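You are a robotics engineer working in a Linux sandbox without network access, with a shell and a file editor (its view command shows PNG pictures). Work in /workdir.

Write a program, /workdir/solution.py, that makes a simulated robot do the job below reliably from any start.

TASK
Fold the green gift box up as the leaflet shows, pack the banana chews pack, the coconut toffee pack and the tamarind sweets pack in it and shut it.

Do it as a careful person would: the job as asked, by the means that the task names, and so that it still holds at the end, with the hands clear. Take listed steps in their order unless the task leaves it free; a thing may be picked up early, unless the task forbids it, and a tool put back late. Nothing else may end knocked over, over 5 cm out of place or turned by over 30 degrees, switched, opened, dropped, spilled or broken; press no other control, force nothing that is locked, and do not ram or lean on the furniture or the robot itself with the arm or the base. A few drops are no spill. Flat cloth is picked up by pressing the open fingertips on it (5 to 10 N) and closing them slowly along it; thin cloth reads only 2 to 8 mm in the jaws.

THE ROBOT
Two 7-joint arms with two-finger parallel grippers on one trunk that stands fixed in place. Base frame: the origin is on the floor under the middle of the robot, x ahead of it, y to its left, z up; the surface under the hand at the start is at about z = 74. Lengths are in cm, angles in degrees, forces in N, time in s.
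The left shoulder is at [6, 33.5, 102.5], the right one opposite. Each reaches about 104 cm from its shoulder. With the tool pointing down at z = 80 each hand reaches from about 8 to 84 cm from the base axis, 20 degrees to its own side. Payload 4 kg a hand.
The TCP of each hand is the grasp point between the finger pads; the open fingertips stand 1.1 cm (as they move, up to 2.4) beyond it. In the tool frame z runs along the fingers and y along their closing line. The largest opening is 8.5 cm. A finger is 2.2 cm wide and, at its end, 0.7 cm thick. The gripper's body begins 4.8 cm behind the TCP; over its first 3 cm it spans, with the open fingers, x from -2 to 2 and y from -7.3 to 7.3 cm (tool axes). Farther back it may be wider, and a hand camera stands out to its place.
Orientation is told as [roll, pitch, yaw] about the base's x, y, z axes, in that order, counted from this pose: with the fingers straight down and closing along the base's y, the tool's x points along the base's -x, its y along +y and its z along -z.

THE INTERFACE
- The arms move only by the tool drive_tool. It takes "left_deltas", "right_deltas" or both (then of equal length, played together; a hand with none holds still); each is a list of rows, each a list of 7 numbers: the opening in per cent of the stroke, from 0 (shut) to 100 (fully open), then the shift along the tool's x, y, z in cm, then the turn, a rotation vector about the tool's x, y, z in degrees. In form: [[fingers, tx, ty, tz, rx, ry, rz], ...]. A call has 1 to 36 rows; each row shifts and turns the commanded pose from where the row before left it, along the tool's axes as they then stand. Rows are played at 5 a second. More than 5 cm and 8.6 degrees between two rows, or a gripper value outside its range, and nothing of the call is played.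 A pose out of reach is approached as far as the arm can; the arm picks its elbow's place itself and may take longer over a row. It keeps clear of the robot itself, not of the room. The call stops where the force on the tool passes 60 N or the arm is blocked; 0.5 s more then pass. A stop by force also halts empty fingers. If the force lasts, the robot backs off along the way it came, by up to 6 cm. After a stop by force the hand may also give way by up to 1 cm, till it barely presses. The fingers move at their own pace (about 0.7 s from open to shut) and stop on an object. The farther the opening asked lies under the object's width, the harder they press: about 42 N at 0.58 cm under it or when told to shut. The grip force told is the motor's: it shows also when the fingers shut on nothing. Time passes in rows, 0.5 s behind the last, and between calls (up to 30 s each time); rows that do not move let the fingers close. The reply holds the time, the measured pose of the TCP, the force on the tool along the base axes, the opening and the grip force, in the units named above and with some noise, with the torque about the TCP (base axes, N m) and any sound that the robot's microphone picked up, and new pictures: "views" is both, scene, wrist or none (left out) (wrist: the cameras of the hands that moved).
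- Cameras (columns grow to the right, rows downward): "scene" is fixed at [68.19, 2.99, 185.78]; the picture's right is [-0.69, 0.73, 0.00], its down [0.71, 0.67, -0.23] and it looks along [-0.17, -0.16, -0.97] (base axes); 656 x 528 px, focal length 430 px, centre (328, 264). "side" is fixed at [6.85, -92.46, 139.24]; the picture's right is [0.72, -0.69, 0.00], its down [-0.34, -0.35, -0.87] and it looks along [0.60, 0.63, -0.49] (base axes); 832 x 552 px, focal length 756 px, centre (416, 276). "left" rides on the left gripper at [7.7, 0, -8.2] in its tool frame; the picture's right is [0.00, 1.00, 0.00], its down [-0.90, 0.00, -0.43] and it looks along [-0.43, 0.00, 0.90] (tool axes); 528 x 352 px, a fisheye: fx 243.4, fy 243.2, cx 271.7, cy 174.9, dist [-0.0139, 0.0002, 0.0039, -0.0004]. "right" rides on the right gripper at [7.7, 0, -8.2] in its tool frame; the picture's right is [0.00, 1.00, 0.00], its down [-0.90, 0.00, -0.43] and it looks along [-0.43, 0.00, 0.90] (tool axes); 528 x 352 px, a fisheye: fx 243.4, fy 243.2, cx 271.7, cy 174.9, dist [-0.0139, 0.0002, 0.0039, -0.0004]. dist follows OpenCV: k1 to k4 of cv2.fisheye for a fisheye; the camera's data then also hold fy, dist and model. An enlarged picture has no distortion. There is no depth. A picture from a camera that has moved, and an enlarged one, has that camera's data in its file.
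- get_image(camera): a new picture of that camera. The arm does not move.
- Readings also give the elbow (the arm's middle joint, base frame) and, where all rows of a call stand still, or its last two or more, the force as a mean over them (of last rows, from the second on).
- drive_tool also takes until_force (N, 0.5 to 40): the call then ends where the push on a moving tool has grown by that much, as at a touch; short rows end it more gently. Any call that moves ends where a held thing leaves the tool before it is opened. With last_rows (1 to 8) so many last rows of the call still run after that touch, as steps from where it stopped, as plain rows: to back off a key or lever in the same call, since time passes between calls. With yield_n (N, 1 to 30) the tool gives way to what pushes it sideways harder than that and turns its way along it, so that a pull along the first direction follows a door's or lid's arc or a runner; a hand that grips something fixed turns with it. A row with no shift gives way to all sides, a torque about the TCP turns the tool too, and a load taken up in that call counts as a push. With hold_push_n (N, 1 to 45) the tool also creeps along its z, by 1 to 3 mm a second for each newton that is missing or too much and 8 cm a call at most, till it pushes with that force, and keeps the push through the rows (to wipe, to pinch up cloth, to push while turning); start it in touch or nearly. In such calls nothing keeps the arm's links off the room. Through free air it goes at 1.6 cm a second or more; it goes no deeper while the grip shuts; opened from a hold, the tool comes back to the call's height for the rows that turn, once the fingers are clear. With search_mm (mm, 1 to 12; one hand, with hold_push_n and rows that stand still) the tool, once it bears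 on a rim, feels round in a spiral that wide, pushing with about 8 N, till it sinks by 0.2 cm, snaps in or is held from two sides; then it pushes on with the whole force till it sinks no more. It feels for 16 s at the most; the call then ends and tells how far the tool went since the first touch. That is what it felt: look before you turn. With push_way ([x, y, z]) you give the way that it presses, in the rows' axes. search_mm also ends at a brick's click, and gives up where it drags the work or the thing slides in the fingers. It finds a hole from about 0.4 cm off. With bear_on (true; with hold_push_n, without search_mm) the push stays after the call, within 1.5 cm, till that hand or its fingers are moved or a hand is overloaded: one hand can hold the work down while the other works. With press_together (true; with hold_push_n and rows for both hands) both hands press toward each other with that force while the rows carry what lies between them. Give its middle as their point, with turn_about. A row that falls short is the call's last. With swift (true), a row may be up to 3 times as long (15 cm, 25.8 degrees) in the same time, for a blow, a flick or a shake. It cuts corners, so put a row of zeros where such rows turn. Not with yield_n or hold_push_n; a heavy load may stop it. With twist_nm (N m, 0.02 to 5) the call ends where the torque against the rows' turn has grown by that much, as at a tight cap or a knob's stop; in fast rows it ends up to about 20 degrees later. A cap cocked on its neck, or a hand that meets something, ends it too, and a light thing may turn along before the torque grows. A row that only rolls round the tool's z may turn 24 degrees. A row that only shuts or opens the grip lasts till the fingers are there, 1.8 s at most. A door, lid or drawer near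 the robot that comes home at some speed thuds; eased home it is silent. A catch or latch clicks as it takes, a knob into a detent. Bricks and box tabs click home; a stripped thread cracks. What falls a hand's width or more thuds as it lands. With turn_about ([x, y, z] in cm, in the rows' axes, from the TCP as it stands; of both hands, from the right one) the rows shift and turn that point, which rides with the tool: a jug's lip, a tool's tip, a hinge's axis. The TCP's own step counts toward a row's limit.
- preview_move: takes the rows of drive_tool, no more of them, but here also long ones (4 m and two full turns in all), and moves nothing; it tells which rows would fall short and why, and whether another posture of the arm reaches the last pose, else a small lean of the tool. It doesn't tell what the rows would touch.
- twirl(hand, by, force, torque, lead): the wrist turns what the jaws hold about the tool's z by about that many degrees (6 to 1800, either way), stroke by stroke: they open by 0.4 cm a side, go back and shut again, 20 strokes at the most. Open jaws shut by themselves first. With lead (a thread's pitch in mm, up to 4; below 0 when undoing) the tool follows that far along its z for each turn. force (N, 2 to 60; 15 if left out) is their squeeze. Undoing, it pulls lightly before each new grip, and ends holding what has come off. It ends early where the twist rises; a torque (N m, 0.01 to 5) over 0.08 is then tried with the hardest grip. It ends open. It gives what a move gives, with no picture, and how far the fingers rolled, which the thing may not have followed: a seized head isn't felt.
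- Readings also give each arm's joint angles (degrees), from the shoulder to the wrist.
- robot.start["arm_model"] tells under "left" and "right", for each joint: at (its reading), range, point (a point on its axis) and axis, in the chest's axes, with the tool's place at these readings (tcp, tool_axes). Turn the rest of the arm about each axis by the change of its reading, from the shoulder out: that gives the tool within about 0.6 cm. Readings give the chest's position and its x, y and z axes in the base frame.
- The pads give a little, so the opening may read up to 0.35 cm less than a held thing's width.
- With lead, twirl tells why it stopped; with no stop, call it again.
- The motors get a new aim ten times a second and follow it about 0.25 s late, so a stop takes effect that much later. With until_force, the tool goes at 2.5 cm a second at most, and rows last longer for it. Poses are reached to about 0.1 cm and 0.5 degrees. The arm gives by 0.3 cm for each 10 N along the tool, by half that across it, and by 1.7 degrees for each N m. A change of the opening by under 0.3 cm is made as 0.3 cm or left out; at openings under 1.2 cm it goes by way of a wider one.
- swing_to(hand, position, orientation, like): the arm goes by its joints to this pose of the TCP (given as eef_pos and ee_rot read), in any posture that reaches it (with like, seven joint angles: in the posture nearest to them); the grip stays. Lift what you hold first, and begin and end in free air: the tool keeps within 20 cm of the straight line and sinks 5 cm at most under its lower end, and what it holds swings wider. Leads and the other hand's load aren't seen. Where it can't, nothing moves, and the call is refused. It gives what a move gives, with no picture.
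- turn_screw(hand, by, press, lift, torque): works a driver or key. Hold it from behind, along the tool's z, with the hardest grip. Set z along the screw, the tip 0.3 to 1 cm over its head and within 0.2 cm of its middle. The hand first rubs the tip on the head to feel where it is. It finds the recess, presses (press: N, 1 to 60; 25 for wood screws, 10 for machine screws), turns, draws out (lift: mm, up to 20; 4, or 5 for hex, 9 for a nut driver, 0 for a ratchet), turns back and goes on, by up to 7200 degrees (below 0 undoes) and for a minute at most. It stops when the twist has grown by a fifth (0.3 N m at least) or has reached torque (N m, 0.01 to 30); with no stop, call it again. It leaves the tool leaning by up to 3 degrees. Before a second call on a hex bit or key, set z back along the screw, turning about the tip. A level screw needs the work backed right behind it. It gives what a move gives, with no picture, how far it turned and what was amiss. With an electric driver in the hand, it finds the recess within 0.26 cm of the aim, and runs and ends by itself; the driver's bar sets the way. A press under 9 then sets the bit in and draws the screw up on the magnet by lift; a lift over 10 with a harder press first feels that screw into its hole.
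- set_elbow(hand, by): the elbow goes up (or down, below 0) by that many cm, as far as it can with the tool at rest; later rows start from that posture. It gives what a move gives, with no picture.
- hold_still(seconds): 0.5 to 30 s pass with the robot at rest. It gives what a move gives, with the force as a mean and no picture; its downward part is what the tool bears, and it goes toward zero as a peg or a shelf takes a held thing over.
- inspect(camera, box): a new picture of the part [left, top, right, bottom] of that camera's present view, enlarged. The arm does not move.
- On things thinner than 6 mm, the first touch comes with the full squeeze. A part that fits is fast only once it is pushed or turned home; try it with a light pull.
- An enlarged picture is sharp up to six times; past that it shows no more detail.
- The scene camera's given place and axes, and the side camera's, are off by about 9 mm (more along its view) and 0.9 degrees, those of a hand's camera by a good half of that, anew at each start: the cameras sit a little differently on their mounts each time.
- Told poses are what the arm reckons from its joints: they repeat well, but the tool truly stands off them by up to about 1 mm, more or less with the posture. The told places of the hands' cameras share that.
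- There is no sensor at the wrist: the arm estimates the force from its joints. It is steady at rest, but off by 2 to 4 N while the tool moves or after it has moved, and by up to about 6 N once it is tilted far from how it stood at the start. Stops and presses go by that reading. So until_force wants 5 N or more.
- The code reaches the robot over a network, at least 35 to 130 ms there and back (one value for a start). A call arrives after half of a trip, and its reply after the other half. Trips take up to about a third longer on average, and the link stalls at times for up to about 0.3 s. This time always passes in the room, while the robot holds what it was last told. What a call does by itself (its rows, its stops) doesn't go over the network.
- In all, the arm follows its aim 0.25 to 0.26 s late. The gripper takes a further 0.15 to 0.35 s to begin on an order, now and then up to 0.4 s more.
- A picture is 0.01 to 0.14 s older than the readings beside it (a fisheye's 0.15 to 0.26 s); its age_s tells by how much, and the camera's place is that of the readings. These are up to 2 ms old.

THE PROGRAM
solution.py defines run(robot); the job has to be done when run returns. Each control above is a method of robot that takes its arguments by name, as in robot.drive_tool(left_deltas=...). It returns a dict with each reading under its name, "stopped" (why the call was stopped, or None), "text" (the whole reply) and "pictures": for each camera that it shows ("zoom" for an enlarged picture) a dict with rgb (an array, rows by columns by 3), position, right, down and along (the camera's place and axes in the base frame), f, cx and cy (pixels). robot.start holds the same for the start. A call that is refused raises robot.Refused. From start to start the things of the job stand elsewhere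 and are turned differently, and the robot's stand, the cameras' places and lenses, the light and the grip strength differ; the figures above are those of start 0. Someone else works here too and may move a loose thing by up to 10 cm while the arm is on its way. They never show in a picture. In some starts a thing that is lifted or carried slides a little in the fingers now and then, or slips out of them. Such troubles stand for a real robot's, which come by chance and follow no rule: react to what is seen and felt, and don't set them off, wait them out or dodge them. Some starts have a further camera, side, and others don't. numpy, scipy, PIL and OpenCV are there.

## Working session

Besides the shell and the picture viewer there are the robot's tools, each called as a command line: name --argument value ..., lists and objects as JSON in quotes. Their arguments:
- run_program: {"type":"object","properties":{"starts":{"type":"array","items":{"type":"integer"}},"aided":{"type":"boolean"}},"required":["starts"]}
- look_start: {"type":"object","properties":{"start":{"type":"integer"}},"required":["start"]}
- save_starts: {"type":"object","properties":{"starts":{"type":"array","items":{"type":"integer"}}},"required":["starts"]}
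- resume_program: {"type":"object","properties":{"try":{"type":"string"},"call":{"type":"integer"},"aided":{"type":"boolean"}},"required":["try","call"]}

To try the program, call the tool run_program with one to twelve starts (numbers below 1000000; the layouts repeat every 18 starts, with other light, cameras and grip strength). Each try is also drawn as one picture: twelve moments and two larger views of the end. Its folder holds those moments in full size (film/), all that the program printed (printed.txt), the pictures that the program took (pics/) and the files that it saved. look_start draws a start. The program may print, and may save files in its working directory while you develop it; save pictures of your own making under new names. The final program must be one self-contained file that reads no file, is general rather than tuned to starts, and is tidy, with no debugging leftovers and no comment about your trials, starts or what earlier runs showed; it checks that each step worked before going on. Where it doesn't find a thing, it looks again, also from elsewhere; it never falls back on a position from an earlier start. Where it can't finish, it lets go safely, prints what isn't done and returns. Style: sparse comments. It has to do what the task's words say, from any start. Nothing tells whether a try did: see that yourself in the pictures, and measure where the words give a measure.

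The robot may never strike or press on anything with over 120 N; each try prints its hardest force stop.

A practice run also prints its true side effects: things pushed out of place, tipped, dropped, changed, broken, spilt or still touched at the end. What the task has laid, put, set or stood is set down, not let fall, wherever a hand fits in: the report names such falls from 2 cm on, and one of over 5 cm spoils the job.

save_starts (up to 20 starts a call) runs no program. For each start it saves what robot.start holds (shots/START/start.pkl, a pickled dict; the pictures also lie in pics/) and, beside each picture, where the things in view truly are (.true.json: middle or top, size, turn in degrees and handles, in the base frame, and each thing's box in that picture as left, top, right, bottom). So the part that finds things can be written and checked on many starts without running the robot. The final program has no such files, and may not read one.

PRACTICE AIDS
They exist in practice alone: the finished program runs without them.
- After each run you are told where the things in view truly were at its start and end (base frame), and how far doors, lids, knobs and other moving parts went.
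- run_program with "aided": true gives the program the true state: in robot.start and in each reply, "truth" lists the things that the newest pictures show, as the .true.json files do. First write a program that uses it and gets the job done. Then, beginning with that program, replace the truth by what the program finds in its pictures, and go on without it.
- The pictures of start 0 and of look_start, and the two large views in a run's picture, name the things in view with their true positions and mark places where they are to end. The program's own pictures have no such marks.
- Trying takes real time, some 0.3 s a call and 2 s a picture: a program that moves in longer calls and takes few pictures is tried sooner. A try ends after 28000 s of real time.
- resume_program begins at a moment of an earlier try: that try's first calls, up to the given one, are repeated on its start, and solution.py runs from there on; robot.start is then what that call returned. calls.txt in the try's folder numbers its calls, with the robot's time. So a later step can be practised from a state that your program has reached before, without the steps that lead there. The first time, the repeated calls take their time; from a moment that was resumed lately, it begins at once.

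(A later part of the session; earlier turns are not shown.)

```bash
cd /workdir; ls; ls dev; wc -l dev/*.py; cat dev/mk; cat dev/core.py
```

```text
__pycache__
dev
pics
runs
shots
solution.py
start0
tmp
core.py
dbg.py
ed.py
env.py
job.py
joints.py
kin.py
lg
lg2
lid.py
mk
mock.py
mont.py
old
ops.py
plan.py
replay.py
see.py
viz.py
  188 dev/core.py
   80 dev/dbg.py
    9 dev/ed.py
    4 dev/env.py
  668 dev/job.py
   10 dev/joints.py
  108 dev/kin.py
  126 dev/lid.py
   61 dev/mock.py
   13 dev/mont.py
  226 dev/ops.py
   78 dev/plan.py
   25 dev/replay.py
  256 dev/see.py
   23 dev/viz.py
 1875 total
#!/bin/bash
# dev/mk ['python lines to append']
cd /workdir; cat dev/core.py dev/see.py dev/plan.py dev/job.py dev/dbg.py > solution.py; echo "$1" >> solution.py; python3 -m py_compile solution.py
import re

import cv2
import numpy as np
from scipy.optimize import least_squares
from scipy.spatial.transform import Rotation as Rot

HANDS = ('left', 'right')
HAND = {-1: 'left', 1: 'right'}
DOWN = np.diag([-1., 1., -1.])
U, V, W = np.eye(3)
STROKE = 8.5
TABLE = 74.0
CARD = 0.3


def sind(a):
    return np.sin(np.radians(a))


def cosd(a):
    return np.cos(np.radians(a))


def vec(*a):
    return np.array(a, float)


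def unit(a):
    return a / (np.linalg.norm(a, axis=-1, keepdims=True) + 1e-12)


def turn(axis, deg):
    return Rot.from_rotvec(unit(axis) * np.radians(deg)).as_matrix()


def wrap(a, period=360):
    return (a + period / 2) % period - period / 2


def tilt(deg, toward):
    """The upright, tipped toward a level direction."""
    return W * cosd(deg) + unit(toward) * sind(deg)


def aim(up, cam):
    """Tool axes with the wrist in direction `up` and the camera on side `cam`."""
    z = -unit(up)
    x = unit(cam - z * (cam @ z))
    return np.stack([x, np.cross(z, x), z], 1)


def reach(gap):
    """How far the fingertips stand beyond the TCP at this opening."""
    return np.sqrt(5.75 ** 2 - (gap / 2 - 0.57) ** 2) - 3.3


def between(start, end, steps):
    """Even steps from one (position, axes, opening) to another."""
    spin = Rot.from_matrix(start[1].T @ end[1]).as_rotvec()
    return [(start[0] + (end[0] - start[0]) * t, start[1] @ Rot.from_rotvec(spin * t).as_matrix(),
             start[2] + (end[2] - start[2]) * t) for t in np.arange(1, steps + 1) / steps]


class Failed(Exception):
    pass


class Pose:
    """A place for the fingertips' middle (or the tool point `ref` beside it), with an opening and a pace."""

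    def __init__(self, at, axes, gap=0.0, step=3.0, ref=(0, 0, 0)):
        self.axes, self.gap, self.step = axes, gap, step
        self.tcp = vec(*at) - axes @ (vec(*ref) + W * reach(gap))


class Arms:
    """Plays poses given in the box's frame: u to the right, v toward the lid, w up from the table."""

    def __init__(self, robot):
        self.robot = robot
        self.state = robot.start
        self.set_frame(0, 0, 0)
        self.gap = {h: min(STROKE, self.width(h)) for h in HANDS}
        self.cmd = {h: self.measured(h) for h in HANDS}

    def call(self, name, **args):
        reply = getattr(self.robot, name)(**args)
        if 'left_eef_pos' in reply:
            self.state = reply
        return reply

    def measured(self, hand):
        axes = Rot.from_euler('xyz', self.state[hand + '_ee_rot'], degrees=True).as_matrix() @ DOWN
        return vec(*self.state[hand + '_eef_pos']), axes

    def set_frame(self, x, y, yaw):
        self.origin, self.axes = vec(x, y, TABLE), turn(W, yaw)

    def tip(self, hand):
        p, axes = self.measured(hand)
        return self.axes.T @ (p + axes[:, 2] * reach(min(STROKE, self.width(hand))) - self.origin)

    def width(self, hand):
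        return self.state[hand + '_gripper_width']

    def force(self, hand):
        return self.axes.T @ vec(*self.state[hand + '_contact_force'])

    def here(self, hand, shift=(0, 0, 0), gap=None, step=3.0):
        """The commanded pose, shifted."""
        p, axes = self.cmd[hand]
        pose = Pose((0, 0, 0), self.axes.T @ axes, self.gap[hand] if gap is None else gap, step)
        pose.tcp = self.axes.T @ (p - self.origin) + shift
        return pose

    def anchor(self, *hands):
        """Rows are relative, so small errors add up: in free air, take the readings' word."""
        for hand in hands:
            p, axes = self.measured(hand)
            self.cmd[hand] = p, between((*self.cmd[hand], 0), (p, axes, 0), 2)[0][1]

    def rows(self, hand, poses):
        track, outward = [(*self.cmd[hand], self.gap[hand])], V if hand == 'left' else -V
        for pose in poses:
            stops = [(self.origin + self.axes @ pose.tcp, self.axes @ pose.axes, pose.gap)]
            spin = Rot.from_matrix(stops[0][1] @ track[-1][1].T).as_rotvec(degrees=True)
            p, axes, gap = between(track[-1], stops[0], 2)[0]
            if abs(spin[2]) > 120 and axes[:, 0] @ outward > 0:
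                # The wrist only has the range to turn its camera round by the inner side.
                stops.insert(0, (p, turn(spin, 180) @ axes, gap))
            for q, to, gap in stops:
                p, axes, _ = track[-1]
                steps = max(np.linalg.norm(q - p) / pose.step, np.degrees(Rot.from_matrix(axes.T @ to).magnitude()) / 8, 1)
                track += between(track[-1], (q, to, gap), int(np.ceil(steps - 1e-6)))
        return track[1:]

    def move(self, plans, may_stop=False, **args):
        """Plays a list of poses for each hand; tells whether it ran to its end."""
        tracks = {h: self.rows(h, poses) for h, poses in plans.items()}
        length = max(map(len, tracks.values()))
        tracks = {h: track + track[-1:] * (length - len(track)) for h, track in tracks.items()}
        while any(tracks.values()):
            deltas = {}
            for hand, track in tracks.items():
                p, axes = self.cmd[hand]
                deltas[hand + '_deltas'] = rows = []
                for q, to, gap in track[:36]:
                    spin = Rot.from_matrix(axes.T @ to).as_rotvec(degrees=True)
                    rows.append([float(x) for x in (np.clip(gap / STROKE * 100, 0, 100), *axes.T @ (q - p), *spin)])
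                    p, axes, self.gap[hand] = q, to, gap
                self.cmd[hand] = p, axes
            reply = self.call('drive_tool', **deltas, **args)
            parted = re.search(r'stopped in row (\d+).*left the tool', reply['text'])
            if parted:
                # Fingers coming off the card end the call too: take up both hands' aims again.
                tracks = {h: track[int(parted[1]) - 1:] for h, track in tracks.items()}
                length = max(map(len, tracks.values()))
                for hand in HANDS:
                    track = tracks.get(hand) or [(*self.cmd[hand], self.gap[hand])] * length
                    self.cmd[hand] = self.measured(hand)
                    tracks[hand] = between((*self.cmd[hand], track[0][2]), track[0], 3) + track[1:]
                continue
            short = [h for h in HANDS if reply['stopped'] or h + ' hand out of reach' in reply['text']]
            for hand in short:
                self.cmd[hand] = self.measured(hand)
            if short and not may_stop:
                raise Failed(reply['stopped'] or f'the {short[0]} hand fell short')
            if short:
                return False
            tracks = {h: track[36:] for h, track in tracks.items()}
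        return True

    def go(self, hand, *poses, **args):
        return self.move({hand: poses}, **args)

    def both(self, poses, **args):
        """Moves both hands at once; `poses` is told the side, -1 or 1."""
        return self.move({hand: poses(s) for s, hand in HAND.items()}, **args)

    def wait(self, seconds):
        self.call('hold_still', seconds=seconds)

    def swing(self, hand, position, axes, like):
        angles = Rot.from_matrix(axes @ DOWN).as_euler('xyz', degrees=True)
        self.call('swing_to', hand=hand, position=[float(x) for x in position],
                  orientation=[float(x) for x in angles], like=list(like))
        self.cmd[hand] = vec(*position), axes
```

```bash
cd /workdir; cat dev/see.py
```

```text
def mirrored(half):
    return half + [(-u, v) for u, v in half[::-1]]


def blank_panels():
    """name: (parent, point on the crease, axis it folds about, outline when flat)"""
    panels = {
        'base': (None, (0, 0), U, mirrored([(10.83, -6.65), (10.83, 6.65)])),
        'front': ('base', (0, -6.65), -U, mirrored([(10.5, -13.15), (10.5, -6.65)])),
        'back': ('base', (0, 6.65), U, mirrored([(10.5, 6.65), (10.5, 13.15)])),
        'lid': ('back', (0, 13.15), U, mirrored([(9.7, 13.15), (9.7, 26.1)])),
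        'tuck': ('lid', (0, 26.1), U, mirrored([(9.2, 26.1), (9.2, 30.5), (7.7, 32)])),
    }
    ear = [(10.5, 6.85), (16.7, 6.85), (16.7, 11.35), (14.2, 12.7), (10.5, 12.95)]
    for s in HAND:
        for name, parent, outline in (
                ('front ear', 'front', [(u, -v) for u, v in ear]),
                ('back ear', 'back', ear),
                ('outer', 'base', [(10.83, -6.8), (17.34, -6.8), (17.34, 6.8), (10.83, 6.8)]),
                ('top', ('outer', s), [(17.34, -6.5), (18, -6.4), (18, 6.4), (17.34, 6.5)]),
                ('inner', ('top', s), [(18, -6.35), (24.4, -6.1), (24.4, 6.1), (18, 6.35)]),
                ('wing', 'lid', [(9.7, 13.3), (12, 14.2), (14, 16.6), (15.2, 18.8), (15.2, 23.4), (9.7, 25.4)])):
            panels[name, s] = parent, (s * outline[0][0], 0), -s * V, [(s * u, v) for u, v in outline]
    return panels


PANELS = blank_panels()


def faces(place, folds):
    """The panels' corners in the base frame, each list filled up to the same length."""
    frames, corners = {None: (turn(W, place[2]), vec(place[0], place[1], TABLE + CARD / 2))}, []
    for name, (parent, crease, axis, outline) in PANELS.items():
        axes, origin = frames[parent]
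        crease, fold = vec(*crease, 0), turn(axis, folds.get(name, 0))
        frames[name] = axes, origin = axes @ fold, origin + axes @ (crease - fold @ crease)
        corners.append(origin + np.array(outline + outline[:7 - len(outline)]) @ axes[:, :2].T)
    return np.array(corners)


def outside(rays, eye, corners):
    """How far each ray passes outside the card's silhouette, in cm; below 0 within it."""
    corners = corners - eye
    normal = np.cross(corners[:, 1] - corners[:, 0], corners[:, 2] - corners[:, 1])
    facing = np.sign(np.sum(normal * corners[:, 0], 1))
    corners = corners - unit(normal)[:, None] * facing[:, None, None] * CARD / 2
    middle = corners[:, :4].mean(1)
    sides = unit(np.cross(corners[:, 1:], corners[:, :-1])) * facing[:, None, None]
    beyond = (rays @ sides.reshape(-1, 3).T).reshape(len(rays), *sides.shape[:2]).max(2)
    spread = np.arccos(np.sum(unit(corners) * unit(middle)[:, None], 2).min(1))
    beyond = np.maximum(beyond, np.arccos(np.clip(rays @ unit(middle).T, -1, 1)) - spread)
    return (beyond * np.linalg.norm(middle, axis=1)).min(1)


def thinned(points, count):
    return points[np.random.default_rng(0).permutation(len(points))[:count]]


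class View:
    """A picture, sorted into card and bare table. `mount` corrects its camera: a shift and a turn."""

    def __init__(self, picture, mount):
        self.lens, self.mount = picture, mount
        self.rgb = picture['rgb'].astype(np.float32) + 4
        red, green, blue = cv2.GaussianBlur(self.rgb, (0, 0), 0.7).transpose(2, 0, 1)
        warm, cool = np.log(red / green), np.log(blue / green)
        self.card = (warm < -0.22) & (warm - cool < 0.15) & (green > 25)
        self.wood = (warm > 0.14) & (warm < 0.4) & (warm + cool < 0.08) & (cool > -0.58) & (red > 65)
        self.balance = red - green

    def camera(self, mount=None):
        mount = self.mount if mount is None else mount
        axes = Rot.from_matrix(np.array([self.lens[k] for k in ('right', 'down', 'along')]).T)
        return self.lens['position'] + axes.apply(mount[:3]), (axes * Rot.from_rotvec(mount[3:], degrees=True)).as_matrix()

    def radius(self, angle):
        if self.lens.get('model') != 'fisheye':
            return np.tan(np.minimum(angle, 1.4))
        return angle * np.polyval([*self.lens['dist'][::-1], 1], angle ** 2)

    def scale(self):
        lens = self.lens
        return vec(lens['f'], lens.get('fy', lens['f'])), vec(lens['cx'], lens['cy']) - 0.5

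    def rays(self, pixels):
        """Directions in the camera's own axes."""
        focal, centre = self.scale()
        flat, angles = (pixels - centre) / focal, np.linspace(0, 1.4, 1000)
        angle = np.interp(np.linalg.norm(flat, axis=1), self.radius(angles), angles)
        return np.c_[unit(flat) * np.sin(angle)[:, None], np.cos(angle)]

    def pixels(self, points):
        (eye, axes), (focal, centre) = self.camera(), self.scale()
        local = unit((points - eye) @ axes)
        return centre + focal * unit(local[..., :2]) * self.radius(np.arccos(local[..., 2:]))

    def sample(self, image, points):
        at = self.pixels(points).astype(np.float32)
        return cv2.remap(image.astype(np.float32), at[..., 0], at[..., 1], cv2.INTER_LINEAR)

    def outline(self):
        """Pixels, to a fraction, where card borders on bare table."""
        found = []
        for flip in (1, -1):
            balance, card, wood = (a.T if flip < 0 else a for a in (self.balance, self.card, self.wood))
            row, col = np.nonzero((balance[:, 2:-3] > 0) != (balance[:, 3:-2] > 0))
            clean = card[row, col] & wood[row, col + 5] | wood[row, col] & card[row, col + 5]
            row, col = row[clean], col[clean] + 2
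            found.append(np.c_[col + balance[row, col] / (balance[row, col] - balance[row, col + 1]), row][:, ::flip])
        return np.vstack(found)

    def evidence(self, corners, margin):
        """Rays through the outline, the card and the table near the box as it is expected."""
        eye, axes = self.camera()
        groups = []
        for pixels, count in ((self.outline(), 400), (np.argwhere(self.card)[:, ::-1], 150), (np.argwhere(self.wood)[:, ::-1], 300)):
            rays = self.rays(thinned(pixels, 6 * count))
            groups.append(rays[outside(rays @ axes.T, eye, corners) < margin][:count] if len(rays) else rays)
        return groups

    def misfit(self, evidence, corners, mount=None):
        eye, axes = self.camera(mount)
        off = outside(np.vstack(evidence) @ axes.T, eye, corners)
        edge, card, wood = np.split(off, np.cumsum([len(group) for group in evidence[:2]]))
        return np.r_[edge, np.maximum(card, 0), np.minimum(wood, 0)]


def fit(views, place, folds, loose=(), calibrate=False, margin=4):
    """Adjusts the box's place, the `loose` folds and, if asked, the cameras' mounts to the views."""
    evidence = [view.evidence(faces(place, folds), margin) for view in views]
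    mounts = list({id(view.mount): view.mount for view in views}.values()) if calibrate else []

    def unpack(x):
        trial = {id(mount): values for mount, values in zip(mounts, x[3 + len(loose):].reshape(-1, 6))}
        return x[:3], {**folds, **dict(zip(loose, x[3:]))}, trial

    def misfit(x, scale):
        place, folds, trial = unpack(x)
        corners = faces(place, folds)
        off = np.concatenate([v.misfit(e, corners, trial.get(id(v.mount))) for v, e in zip(views, evidence)])
        return np.r_[np.sign(off) * scale * np.sqrt(np.log1p((off / scale) ** 2)), (x - start) * stiffness]

    x = np.concatenate([place, [folds.get(name, 0) for name in loose], *mounts])
    start = np.r_[x[:3 + len(loose)], np.zeros(6 * len(mounts))]
    stiffness = np.r_[0.05, 0.05, 0.02, np.full(len(loose), 0.01), np.full(6 * len(mounts), 0.4)]
    for scale in (1.0, 0.15):
        x = least_squares(misfit, x, args=(scale,), x_scale='jac', xtol=1e-5, ftol=1e-4, max_nfev=25).x
    place, folds, trial = unpack(x)
    for mount in mounts:
        mount[:] = trial[id(mount)]
    corners = faces(place, folds)
    off = np.concatenate([v.misfit(e, corners)[:len(e[0])] for v, e in zip(views, evidence)])
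    return place, folds, np.sum(np.abs(off) < 0.35) / max(len(off), 150)


def likeliest(views, guesses):
    """Of several guesses (place, folds, ...), the one that the views contradict least; in doubt the first."""
    shapes = [faces(*guess[:2]) for guess in guesses]
    evidence = [view.evidence(np.vstack(shapes[::len(shapes) // 20 + 1]), 4) for view in views]
    costs = [sum(np.sum(np.log1p(v.misfit(e, corners) ** 2)) for v, e in zip(views, evidence)) for corners in shapes]
    costs[0] -= 3
    return guesses[np.argmin(costs)]


def chart(x, y, z):
    return np.stack(np.broadcast_arrays(x[:, None], y[None], z), -1)


GRID = chart(np.arange(10., 111), np.arange(-70., 71), TABLE)


def footprint(place, points):
    """How far points of the table lie outside the flat blank."""
    eye = vec(*place[:2], TABLE + 1000)
    return outside(unit(points.reshape(-1, 3) - eye), eye, faces(place, {})).reshape(points.shape[:-1])


def find_blank(views):
    """The flat blank's place, to a centimetre or two, and the share of it that was seen as card."""
    green = np.clip(sum(view.sample(view.card, GRID) - view.sample(view.wood, GRID) for view in views), -1, 1)
    span, found = np.arange(-36., 37), []
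    for yaw in range(-180, 180, 5):
        off = footprint((0, 0, yaw), chart(span, span, TABLE))
        pattern = (np.select([off < 0.01, off < 4], [1, -1]) / np.sum(off < 4)).astype(np.float32)
        score = cv2.filter2D(green, -1, pattern, borderType=cv2.BORDER_CONSTANT)
        found.append((score.max(), *GRID.reshape(-1, 3)[score.argmax(), :2], yaw))
    score, *place = max(found)
    return vec(*place), score


PACKS = {'banana': (10, 5), 'tamarind': (8, 4.6), 'coconut': (9, 4.8)}
PACK_HEIGHT = 2.2


def label(name, yaw, pitch, margin):
    """A sketch of a pack's top, a border line and rows of text, and the area it covers with a margin."""
    length, width = PACKS[name]
    span = np.arange(-int(5.8 / pitch), int(5.8 / pitch) + 1) * pitch
    u, v, _ = np.moveaxis(chart(span, span, 0) @ turn(W, yaw), -1, 0)
    rim = np.minimum(length / 2 - np.abs(u), width / 2 - np.abs(v))
    ink = 0.6 * np.exp(-((rim - 0.38) / max(0.22, pitch)) ** 2)
    for middle, height, share, weight in ((0.15, 0.12, 0.37, 1), (-0.11, 0.07, 0.38, 0.7), (-0.26, 0.05, 0.08, 0.5)):
        ink += weight * np.exp(-((v / width - middle) / height) ** 4 - (u / length / share) ** 16)
    area = (rim > -margin) / np.sum(rim > -margin)
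    ink -= np.sum(ink * area)
    return ink * area / np.sqrt(np.sum(ink ** 2 * area)), area


def match_label(view, name, around, reach, pitch, yaws, height):
    """Places (x, y, yaw) on a grid round a point, and how well the pack's top matches at each."""
    points = chart(*(middle + np.arange(-half - 5.8, half + 5.8, pitch) for middle, half in zip(around, reach)), height)
    light = np.log(view.sample(view.rgb[..., 1], points) + 1) * (-1 if name == 'banana' else 1)
    strokes = cv2.morphologyEx(light, cv2.MORPH_TOPHAT, cv2.getStructuringElement(cv2.MORPH_ELLIPSE, (int(1.3 / pitch) | 1,) * 2))
    scores = np.zeros((len(yaws), *light.shape))
    for image, margin, weight in ((light, -0.1, 0.35), (strokes, 0.3, 0.65)):
        image = cv2.GaussianBlur(image - image.mean(), (0, 0), 0.2 / pitch)
        for score, yaw in zip(scores, yaws):
            ink, area = label(name, yaw, pitch, margin)
            variance = cv2.filter2D(image ** 2, -1, area) - cv2.filter2D(image, -1, area) ** 2
            score += weight * cv2.filter2D(image, -1, ink) / np.sqrt(np.maximum(variance, 0) + 0.03 ** 2)
    inside = np.all(np.abs(points[..., :2] - around[:2]) < reach, -1)
    return np.dstack([points[..., :2], yaws[scores.argmax(0)]]), scores.max(0) * inside


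def pack_colour(view, name, points, pitch):
    """Where the colour suits the pack, and more so where table or card lies all round."""
    red, green, blue = np.log(cv2.GaussianBlur(view.sample(view.rgb, points), (0, 0), 1.1 / pitch) + 1).transpose(2, 0, 1)
    warm, cool = red - green, blue - green
    suits = {'banana': (cool < -0.42) & (warm > 0) & (green > 4.6),
             'tamarind': (warm > 0.15) & (warm + cool > 0.08),
             'coconut': (warm > 0.1) & (cool > -0.42) & (np.abs(warm + cool) < 0.14)}[name]
    bare = cv2.blur(view.sample(view.wood | view.card, points), (int(15 / pitch),) * 2)
    return suits * np.interp(bare, (0.2, 0.6), (0.5, 1))


def find_pack(views, name, around=(58, 0), reach=(40, 64), floor=0.0, taken=()):
    """How well the pack's printed top was matched, from 0 to 1, and its place (x, y, yaw)."""
    found, height = [(0.0, None)], TABLE + floor + PACK_HEIGHT
    for view in views:
        places, scores = match_label(view, name, around, reach, 0.3, np.arange(0, 360, 10), height)
        scores *= pack_colour(view, name, places * (1, 1, 0) + W * height, 0.3)
        tried = list(taken)
        for _ in range(2):
            for other in tried:
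                scores[np.linalg.norm(places[..., :2] - other[:2], axis=-1) < 4] = 0
            place = places.reshape(-1, 3)[scores.argmax()]
            tried.append(place)
            if scores.max() < 0.25:
                break
            for half, pitch, turns in ((2.7, 0.13, np.r_[-9:10:3, 171:190:3]), (0.4, 0.08, np.arange(-3, 4))):
                close, match = match_label(view, name, place, (half, half), pitch, place[2] + turns, height)
                place = close.reshape(-1, 3)[match.argmax()]
            found.append((match.max(), place))
    return max(found, key=lambda match: match[0])
```

```bash
cd /workdir; cat dev/plan.py; sed -n 1,330p dev/job.py
```

```text
WORK = vec(50, 11, -90)
BALANCE = vec(0, 7, 0)
SHOULDER = vec(6, 33.5)


def shoulder(s):
    return SHOULDER * (1, -s)


def distance_within(mask):
    return cv2.distanceTransform(np.pad(mask, 1).astype(np.uint8), cv2.DIST_L2, 5)[1:-1, 1:-1]


def cell(points):
    index = np.clip(np.rint(points[..., :2] - GRID[0, 0, :2]).astype(int), 0, np.array(GRID.shape[:2]) - 1)
    return index[..., 0], index[..., 1]


def table_top(views, place, packs, votes):
    """The cells of GRID that so many views show as open table, the blank and the packs counted in."""
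    bare = sum(view.sample(view.wood, GRID) > 0.5 for view in views) >= votes
    bare |= footprint(place, GRID) < 1.5
    for pack in packs:
        bare |= np.linalg.norm(GRID[..., :2] - pack[:2], axis=-1) < 5
    for operation, size in ((cv2.MORPH_CLOSE, 5), (cv2.MORPH_OPEN, 7)):
        bare = cv2.morphologyEx(bare.astype(np.uint8), operation, np.ones((size, size), np.uint8))
    parts = cv2.connectedComponents(bare)[1]
    return parts == parts[cell(place)]


def plan_route(place, table):
    """Places for the flat blank on its way to the working place, clear of what stands on the table."""
    room = distance_within(table | np.roll(table, -5, 0))
    rim = np.array([(u, v, 0) for panel in PANELS.values() for u, v in panel[3]])
    shifts = chart(np.arange(-12., 13), np.arange(-15., 16), 0).reshape(-1, 3)

    def cleared(place):
        cramped = np.maximum(0, 5 - room[cell(place + shifts[:, None] + rim @ turn(W, place[2]).T)])
        return place + shifts[np.argmin(3 * np.sum(cramped ** 2, 1) + shifts ** 2 @ (3, 1, 0))]

    ends = [end + turn(W, end[2]) @ BALANCE for end in (place, cleared(WORK))]
    way = ends[1] - ends[0]
    way[2] = wrap(way[2])
    steps = int(np.ceil(max(abs(way[2]) / 20, np.linalg.norm(way[:2]) / 7, 1)))
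    route = [ends[0] + way * t for t in np.arange(steps) / steps]
    return [cleared(stop - turn(W, stop[2]) @ BALANCE) for stop in route] + [cleared(WORK)]


def needed_room(place, route):
    """For each cell of GRID, the distance to where the blank will slide or the hands work low."""
    swept = np.zeros(GRID.shape[:2], bool)
    for a, b in zip([place] + route, route):
        for t in (0, 0.5, 1):
            swept |= footprint(a + t * vec(*(b - a)[:2], wrap(b[2] - a[2])), GRID) < 1
    u, v, _ = np.moveaxis((GRID - route[-1]) @ turn(W, route[-1][2]), -1, 0)
    swept |= (np.abs(u) < 32) & (np.abs(v) < 3) | (np.abs(u + 11) < 11) & (np.abs(v - 20) < 3)
    swept |= (np.abs(u - 12) < 12) & (np.abs(v + 10) < 3)
    return cv2.distanceTransform((~swept).astype(np.uint8), cv2.DIST_L2, 5)


def pack_corners(name, place):
    half = np.array(PACKS[name]) / 2
    return place + chart(half[0] * vec(-1, 0, 1), half[1] * vec(-1, 1), 0).reshape(-1, 3) @ turn(W, place[2]).T


def parking_place(name, packs, table, room, s):
    """The nearest place within the hand's reach where a pack, laid along x, is out of the way."""
    spots = GRID.reshape(-1, 3) * (1, 1, 0)
    corners = cell(spots[:, None] + pack_corners(name, vec(0, 0, 0)))
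    from_shoulder = np.linalg.norm(spots[:, :2] - shoulder(s), axis=1)
    lack = np.maximum(0, 3 - distance_within(table)[corners].min(1)) * 3 + np.maximum(0, 3 - room[corners].min(1))
    lack += np.maximum(0, from_shoulder - 69) + np.maximum(0, 27 - from_shoulder)
    for other in packs.keys() - {name}:
        apart = np.abs(spots[:, None] - pack_corners(other, packs[other]))[..., :2] - (8, 7)
        lack += np.maximum(0, -apart.max(2).min(1))
    return spots[np.argmin(30 * lack + np.linalg.norm(spots[:, :2] - packs[name][:2], axis=1))]


HOME = (1, 34, -35, 80, 20, 72, 142)
SURVEY = ((42, 28), (60, 20), (40, 45))
TRIES = 2
HINGE = vec(0, 6.65, 6.65)
PLUMB = aim(W, -V)
SLOTS = {'banana': -6.1, 'coconut': 6.2, 'tamarind': 0}


def lid_axes(rise):
    """Along the lid from its hinge, and its inward normal."""
    return -V * cosd(rise) + W * sind(rise), -V * sind(rise) - W * cosd(rise)


def straddle(first, second, up, cam, step=1.2):
    """Jaws whose fingertips' inner edges stand at the two points."""
    across = unit(second - first)
    up = unit(up - across * (up @ across))
    side = np.cross(across, up)
    return Pose((first + second) / 2, aim(up, side * np.sign(side @ cam)), np.linalg.norm(second - first), step)


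def scoop(s, u, v, length, cam):
    """Open jaws whose lower finger slides along the table under a raised flap."""
    axes = aim(tilt(54, s * U), cam)
    finger = vec(0, -np.sign(axes[2, 1]) * 3.83, -0.33)
    return [Pose((s * (u + out), v, w), axes, 7, step, finger)
            for out, w, step in ((length + 2, 6, 3), (length + 1.5, 0.65, 1.5), (3.6, 0.65, 0.8))]


class Job(Arms):
    def __init__(self, robot):
        super().__init__(robot)
        self.mounts = {camera: np.zeros(6) for camera in ('scene', *HANDS)}
        self.place, self.folds, self.locked = None, {}, {}
        self.packs, self.stowed, self.carrier = {}, [], None
        self.to_do = ['fold the box', *(f'put the {name} pack in' for name in SLOTS), 'shut the lid']

    # Looking

    def view(self, camera):
        return View(self.call('get_image', camera=camera)['pictures'][camera], self.mounts[camera])

    def close_up(self):
        seen = self.overview.pixels(faces(self.place, self.folds).reshape(-1, 3))
        size = self.overview.rgb.shape[1::-1]
        box = np.clip([seen.min(0) - 35, seen.max(0) + 35], 0, size).astype(int)
        return View(self.call('inspect', camera='scene', box=box.ravel().tolist())['pictures']['zoom'], self.mounts['scene'])

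    def views(self):
        return [self.close_up()] + [self.view(hand) for hand in HANDS]

    def look(self, expected=None):
        """Finds the box anew and measures its walls, its lid and the folds that are expected to have changed."""
        expected = expected or {}
        loose = [name for name in {**expected, 'front': 0, 'back': 0, 'lid': 0} if name not in self.locked]
        shapes = [{**self.folds, **change, **self.locked} for change in ([expected, {}] if expected else [{}])]
        for again in (False, True):
            views, place = self.views(), self.place
            if again:
                shifts = [(x, y, yaw) for x in range(-12, 13, 3) for y in range(-12, 13, 3) for yaw in (-12, 0, 12)]
                place = likeliest(views, [(place + shift, shapes[0]) for shift in shifts])[0]
            place, folds, agreement = likeliest(views, [fit(views, place, shape, loose) for shape in shapes])
            self.seen(views, loose, agreement, place, folds)  #D
            if agreement > 0.55:
                self.place, self.folds = place, folds
                self.set_frame(*place)
                return
        raise Failed('the box was not made out in the pictures')

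    def look_at_lid(self, expected):
        self.move({'left': [Pose((-1, -6, 27), aim(tilt(22, -V), -V), STROKE)],
                   'right': [Pose((19, 11, 28), aim(tilt(12, U), -V), STROKE)]})
        self.look(expected)
        self.stand_by()

    def survey(self):
        """Finds the blank and the packs, from further places if need be."""
        self.both(lambda s: [self.here(HAND[s], W * max(0, 36 - self.tip(HAND[s])[2]), STROKE)])
        views = []
        for x, y in SURVEY:
            for s, hand in HAND.items():
                self.swing(hand, (x, -s * y, TABLE + 38), DOWN, HOME)
            fresh = [self.view(camera) for camera in self.mounts]
            self.overview = fresh[0]
            views += fresh
            place, share = find_blank(views)
            if share < 0.6:
                continue
            self.place = fit(views, place, {}, calibrate=True)[0]
            for name in PACKS:
                match, place = find_pack(fresh, name, taken=self.packs.values()) if name not in self.packs else (0, None)
                if match > 0.6:
                    self.packs[name] = place
                if match: self.found(name, match, place)  #D
            if len(self.packs) == len(PACKS):
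                self.seen(views, (), share)  #D
                return views
        raise Failed('the box or a pack was not found')

    def calibrate(self):
        """Sets the cameras' mounts right by views of the flat blank from three sides."""
        views = []
        for cam, u, v in ((lambda s: -V, 15, 6), (lambda s: -s * U, 19, 6), (lambda s: V, 13, 6)):
            self.both(lambda s: [Pose((s * u, v, 20), aim(W, cam(s)), STROKE)])
            views += [self.view(hand) for hand in HANDS]
        self.both(lambda s: [Pose((s * 19, 3, 20), aim(W, -s * U), STROKE)])
        self.stand_by()
        views += self.views()
        self.place, _, agreement = fit(views, self.place, {}, calibrate=True)
        self.set_frame(*self.place)
        self.seen(views, (), agreement)  #D

    def stand_by(self):
        arrived = self.both(lambda s: [Pose((s * 22, -4, 17), PLUMB, STROKE)], may_stop=True)
        if not arrived or min(self.state[hand + '_joint angles'][5] for hand in HANDS) < 0:
            self.back_off()
        self.anchor(*HANDS)

    def let_go(self):
        """Sets a carried pack down, frees the card and draws both hands clear, wherever they are."""
        if self.carrier:
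            self.set_down()
        for hand in sorted(HANDS, key=lambda hand: -self.tip(hand)[2]):
            gap = min(max(self.gap[hand], self.width(hand) + 1.5), STROKE)
            self.go(hand, *[self.here(hand, gap=gap)] * 4, self.here(hand, self.here(hand).axes[:, 2] * -7, gap, 1), may_stop=True)
            self.go(hand, self.here(hand, W * max(0, 32 - self.tip(hand)[2])), may_stop=True)

    def back_off(self):
        self.let_go()
        self.set_frame(*self.place)
        for s, hand in HAND.items():
            self.swing(hand, self.origin + self.axes @ vec(s * 22, -4, 33), self.axes @ PLUMB, HOME)
        self.both(lambda s: [Pose((s * 22, -4, 17), PLUMB, STROKE)])

    # The packs

    def grip_axes(self, s, place):
        """Tool axes for a pack, in its own frame; the hand leans back for a far one."""
        along = turn(W, place[2])[:2, 0]
        back = np.sign(along @ (shoulder(s) - place[:2]))
        wrist = lambda lean: np.linalg.norm(place[:2] + along * back * 31 * sind(lean) - shoulder(s))
        lean = next((lean for lean in (0, 10, 20, 30) if wrist(lean) < 69), 36)
        return aim(tilt(lean, back * U), U * np.sign(along @ (-0.35, s)))

    def sight_pack(self, s, name):
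        """Hovers over a pack until it is seen right below the hand."""
        hand, others = HAND[s], [place for other, place in self.packs.items() if other != name]
        for height in (13, 13, 22, 13, 17, 13):
            was = self.packs[name]
            self.set_frame(*was)
            axes = self.grip_axes(s, was)
            self.go(hand, Pose(-axes[:, 2] * height, axes, STROKE, 4))
            self.anchor(hand)
            match, place = find_pack([self.view(hand)], name, was, (14, 14), taken=others)
            self.found(name, match, place)  #D
            if match > 0.47 and np.linalg.norm((place - was)[:2]) < 2.5 and abs(wrap(place[2] - was[2], 180)) < 15:
                self.packs[name] = place
                return
            if match < 0.6:
                match, place = max((match, place), find_pack([self.view('scene'), self.view(HAND[-s])], name, taken=others),
                                   key=lambda found: found[0])
                self.found(name, match, place)  #D
            if match > 0.55:
                self.packs[name] = place
        raise Failed(f'the {name} pack was not found')

    def pick(self, s, name, height=0.7):
        """Grips a pack across its width; tells where the fingertips are, in the pack's frame."""
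        hand, width = HAND[s], PACKS[name][1]
        for _ in range(4):
            self.sight_pack(s, name)
            self.set_frame(*self.packs[name])
            inside = bool(self.locked) and np.all(np.abs(self.in_box(self.packs[name])[:2]) < (10.5, 6.5))
            axes, gap = self.grip_axes(s, self.packs[name]), width + 1.6 if inside else 8.2
            at = W * (height + 0.8 * abs(axes[2, 0]) + CARD * inside)
            self.go(hand, Pose(W * (8 if inside else 4), axes, gap))
            if self.go(hand, Pose(at + W * 0.2, axes, gap, 1.5), until_force=12, may_stop=True):
                self.go(hand, *[Pose(at, axes, width - 0.5)] * 4)
                self.show('gripped', hand)  #D
                if self.holds(hand, name):
                    self.carrier = s
                    return at - W * CARD * inside
            self.go(hand, *[self.here(hand, gap=gap)] * 3, self.here(hand, W * 9, gap))
        raise Failed(f'the {name} pack could not be gripped')

    def holds(self, hand, name):
        return abs(self.width(hand) - PACKS[name][1]) < 0.35

    def release(self, spare):
        hand, self.carrier = HAND[self.carrier], None
        gap = min(self.width(hand) + spare, STROKE)
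        self.go(hand, *[self.here(hand, gap=gap)] * 3, self.here(hand, W * 2.5, gap))

    def set_down(self):
        """Puts what is carried on the table, clear of the box."""
        s, hand = self.carrier, HAND[self.carrier]
        self.set_frame(*self.place)
        u, v, w = self.tip(hand)
        if self.locked and abs(u) < 18 and abs(v) < 14:
            self.go(hand, *[self.here(hand, shift) for shift in ((0, 0, 9.5 - w), (0, -2 - v, 9.5 - w), (s * 20 - u, -2 - v, 9.5 - w))])
        self.go(hand, self.here(hand, W * (0.6 - self.tip(hand)[2])), until_force=10, may_stop=True)
        self.release(2)

    def side_of(self, name):
        return -1 if self.packs[name][1] > 0 else 1

    def clear_the_way(self, table, room):
        def in_the_way(name):
            far = np.linalg.norm(self.packs[name][:2] - shoulder(self.side_of(name))) > 70
            return far or room[cell(pack_corners(name, self.packs[name]))].min() <= 2

        for name in sorted(PACKS, key=lambda name: -abs(self.packs[name][1])):
            for _ in range(3):
                if not in_the_way(name):
                    break
                s = self.side_of(name)
                spot = parking_place(name, self.packs, table, room, s)
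                self.park(s, name, spot)
                if np.linalg.norm((self.packs[name] - spot)[:2]) < 1.5:
                    break
            else:
                raise Failed(f'the {name} pack could not be moved out of the way')

    def park(self, s, name, spot):
        hand, width = HAND[s], PACKS[name][1]
        at = self.pick(s, name)
        axes = self.here(hand).axes
        self.go(hand, self.here(hand, W * 3.5, step=1.5))
        self.set_frame(*spot[:2], np.round(self.packs[name][2] / 180) * 180)
        if self.holds(hand, name):
            self.go(hand, Pose(at + W * 3.5, axes, width - 0.5))
            self.packs[name] = spot
            self.go(hand, Pose(at, axes, width - 0.5, 1), until_force=10, may_stop=True)
        self.show(f'parked {spot}', hand)  #D
        self.release(2.5)
        self.go(hand, self.here(hand, W * 9))
        self.sight_pack(s, name)

    def place_in_box(self, s, name):
        """Sets a pack down between the walls and, but for the middle one, slides it aside."""
        hand, width, u = HAND[s], PACKS[name][1], SLOTS[name]
        height = self.pick(s, name, 0.7 if u else 1.15)[2] + CARD
        at, over = np.clip(u, -3.5, 3.5), height + 8
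        pose = lambda u, w, gap, step=3.0, v=0.4: Pose((u, v, w), PLUMB, gap, step)

        def carry(*poses):
            self.go(hand, *poses)
            self.anchor(hand)
            if not self.holds(hand, name):
                self.carrier = None
                raise Failed(f'the {name} pack slipped out')

        carry(self.here(hand, W * 8))
        self.set_frame(*self.place)
        if abs(self.tip(hand)[0]) > 11:
            carry(pose(s * 19, over, width - 0.5, v=-2))
            self.look()
        carry(pose(at, over, width - 0.5, v=-2), pose(at, over, width - 0.5))
        match, place = find_pack([self.view(hand)], name, self.measured(hand)[0], (3, 3), over - height + CARD)
        self.found(name, match, place)  #D
        slid = self.in_box(place)[1] - 0.4 if match > 0.5 else 0
        self.go(hand, *[pose(at, w, width - 0.5, 1, 0.4 - slid) for w in (over, height)], until_force=10, may_stop=True)
        self.show('down', hand)  #D
        if self.tip(hand)[2] > height + 1.6:
            raise Failed(f'the {name} pack met something')
        self.release(0.6)
        if u:
            behind = lambda middle, clear: middle - np.sign(u) * (width / 2 + clear)
            self.go(hand, *[pose(behind(at, 1.6), 4, 0)] * 2, pose(behind(at, 1.6), 1.1, 0, 1.5),
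                    pose(behind(u, 1.1), 1.1, 0, 0.7), pose(behind(at, 1.6), 1.5, 0))
        self.go(hand, self.here(hand, W * 10))

    def in_box(self, place):
        """A place (x, y, yaw), told from the box."""
        return turn(W, -self.place[2]) @ (place - self.place)

    def lies_well(self, name):
        """Whether a pack is in the box, clear of the lid's flaps and of the room for those to come."""
        u, v, _ = pack_corners(name, self.in_box(self.packs[name])).T
        clear = all(u.max() < slot - 3.1 or u.min() > slot + 3.1 for other, slot in SLOTS.items() if other not in (name, *self.stowed))
        return clear and np.abs(u).max() < 9.4 and -5.7 < v.min() and v.max() < 6.9

    def stow(self, name):
        for _ in range(3):
            s = self.side_of(name)
            try:
                self.place_in_box(s, name)
            except Failed as trouble:
                log('TROUBLE', trouble); self.show('trouble', j=True)  #D
                self.back_off()
                self.look()
            self.go(HAND[s], Pose((SLOTS[name] * 0.6, -1, 15), PLUMB, STROKE))
            above, others = self.view(HAND[s]), [place for other, place in self.packs.items() if other != name]
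            self.stand_by()
            self.look()
            match, place = find_pack([above], name, self.place, (9, 12), CARD, others)
            self.found(name, match, place)  #D
            if match > 0.47:
                self.packs[name] = place
                log('   in box', self.in_box(place))  #D
                if self.lies_well(name):
                    self.stowed.append(name)
                    return
        raise Failed(f'the {name} pack could not be put in the box')

    # The flat blank

    def drag(self, goal):
        """Two fingertips slide the blank toward a place; it follows them by about three fifths."""
        spin, shift = wrap(goal[2] - self.place[2]), self.axes.T @ vec(*(goal - self.place)[:2], 0)
        share = 1.65 * min(1, 25 / max(abs(spin), 0.1), 7 / max(np.linalg.norm(shift), 0.1))
        spin, shift, axes = spin * share, shift * share, self.axes.T @ DOWN
        tips = {s: vec(0, 1.5, 0) - shift * 0.2 + turn(W, -spin / 2) @ self.axes.T @ V * -s * 12 for s in HAND}
        steps = int(max(abs(spin) / 4, np.linalg.norm(shift) / 1.2, 1))
        self.both(lambda s: [Pose(tips[s] + W * w, axes, 0, step) for w, step in ((7, 4), (1.3, 2), (-0.5, 0.5))])
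        self.both(lambda s: [Pose(shift * t + turn(W, spin * t) @ tips[s] - W * 0.5, axes) for t in np.arange(1, steps + 1) / steps])
        self.show(f'dragged {shift} {spin:.0f}')  #D
        self.both(lambda s: [self.here(HAND[s], W * 1.5, step=0.7), self.here(HAND[s], W * 18, STROKE, 4)])
        self.anchor(*HANDS)
        views = [self.view(hand) for hand in HANDS]
        self.place, _, agreement = fit(views, find_blank(views)[0], {})
        self.set_frame(*self.place)
        self.seen(views, (), agreement)  #D

    def slide(self, route):
        self.set_frame(*self.place)
        for stop in route:
            near, turned, strokes = (1.2, 2.5, 8) if stop is route[-1] else (3.5, 10, 2)
```

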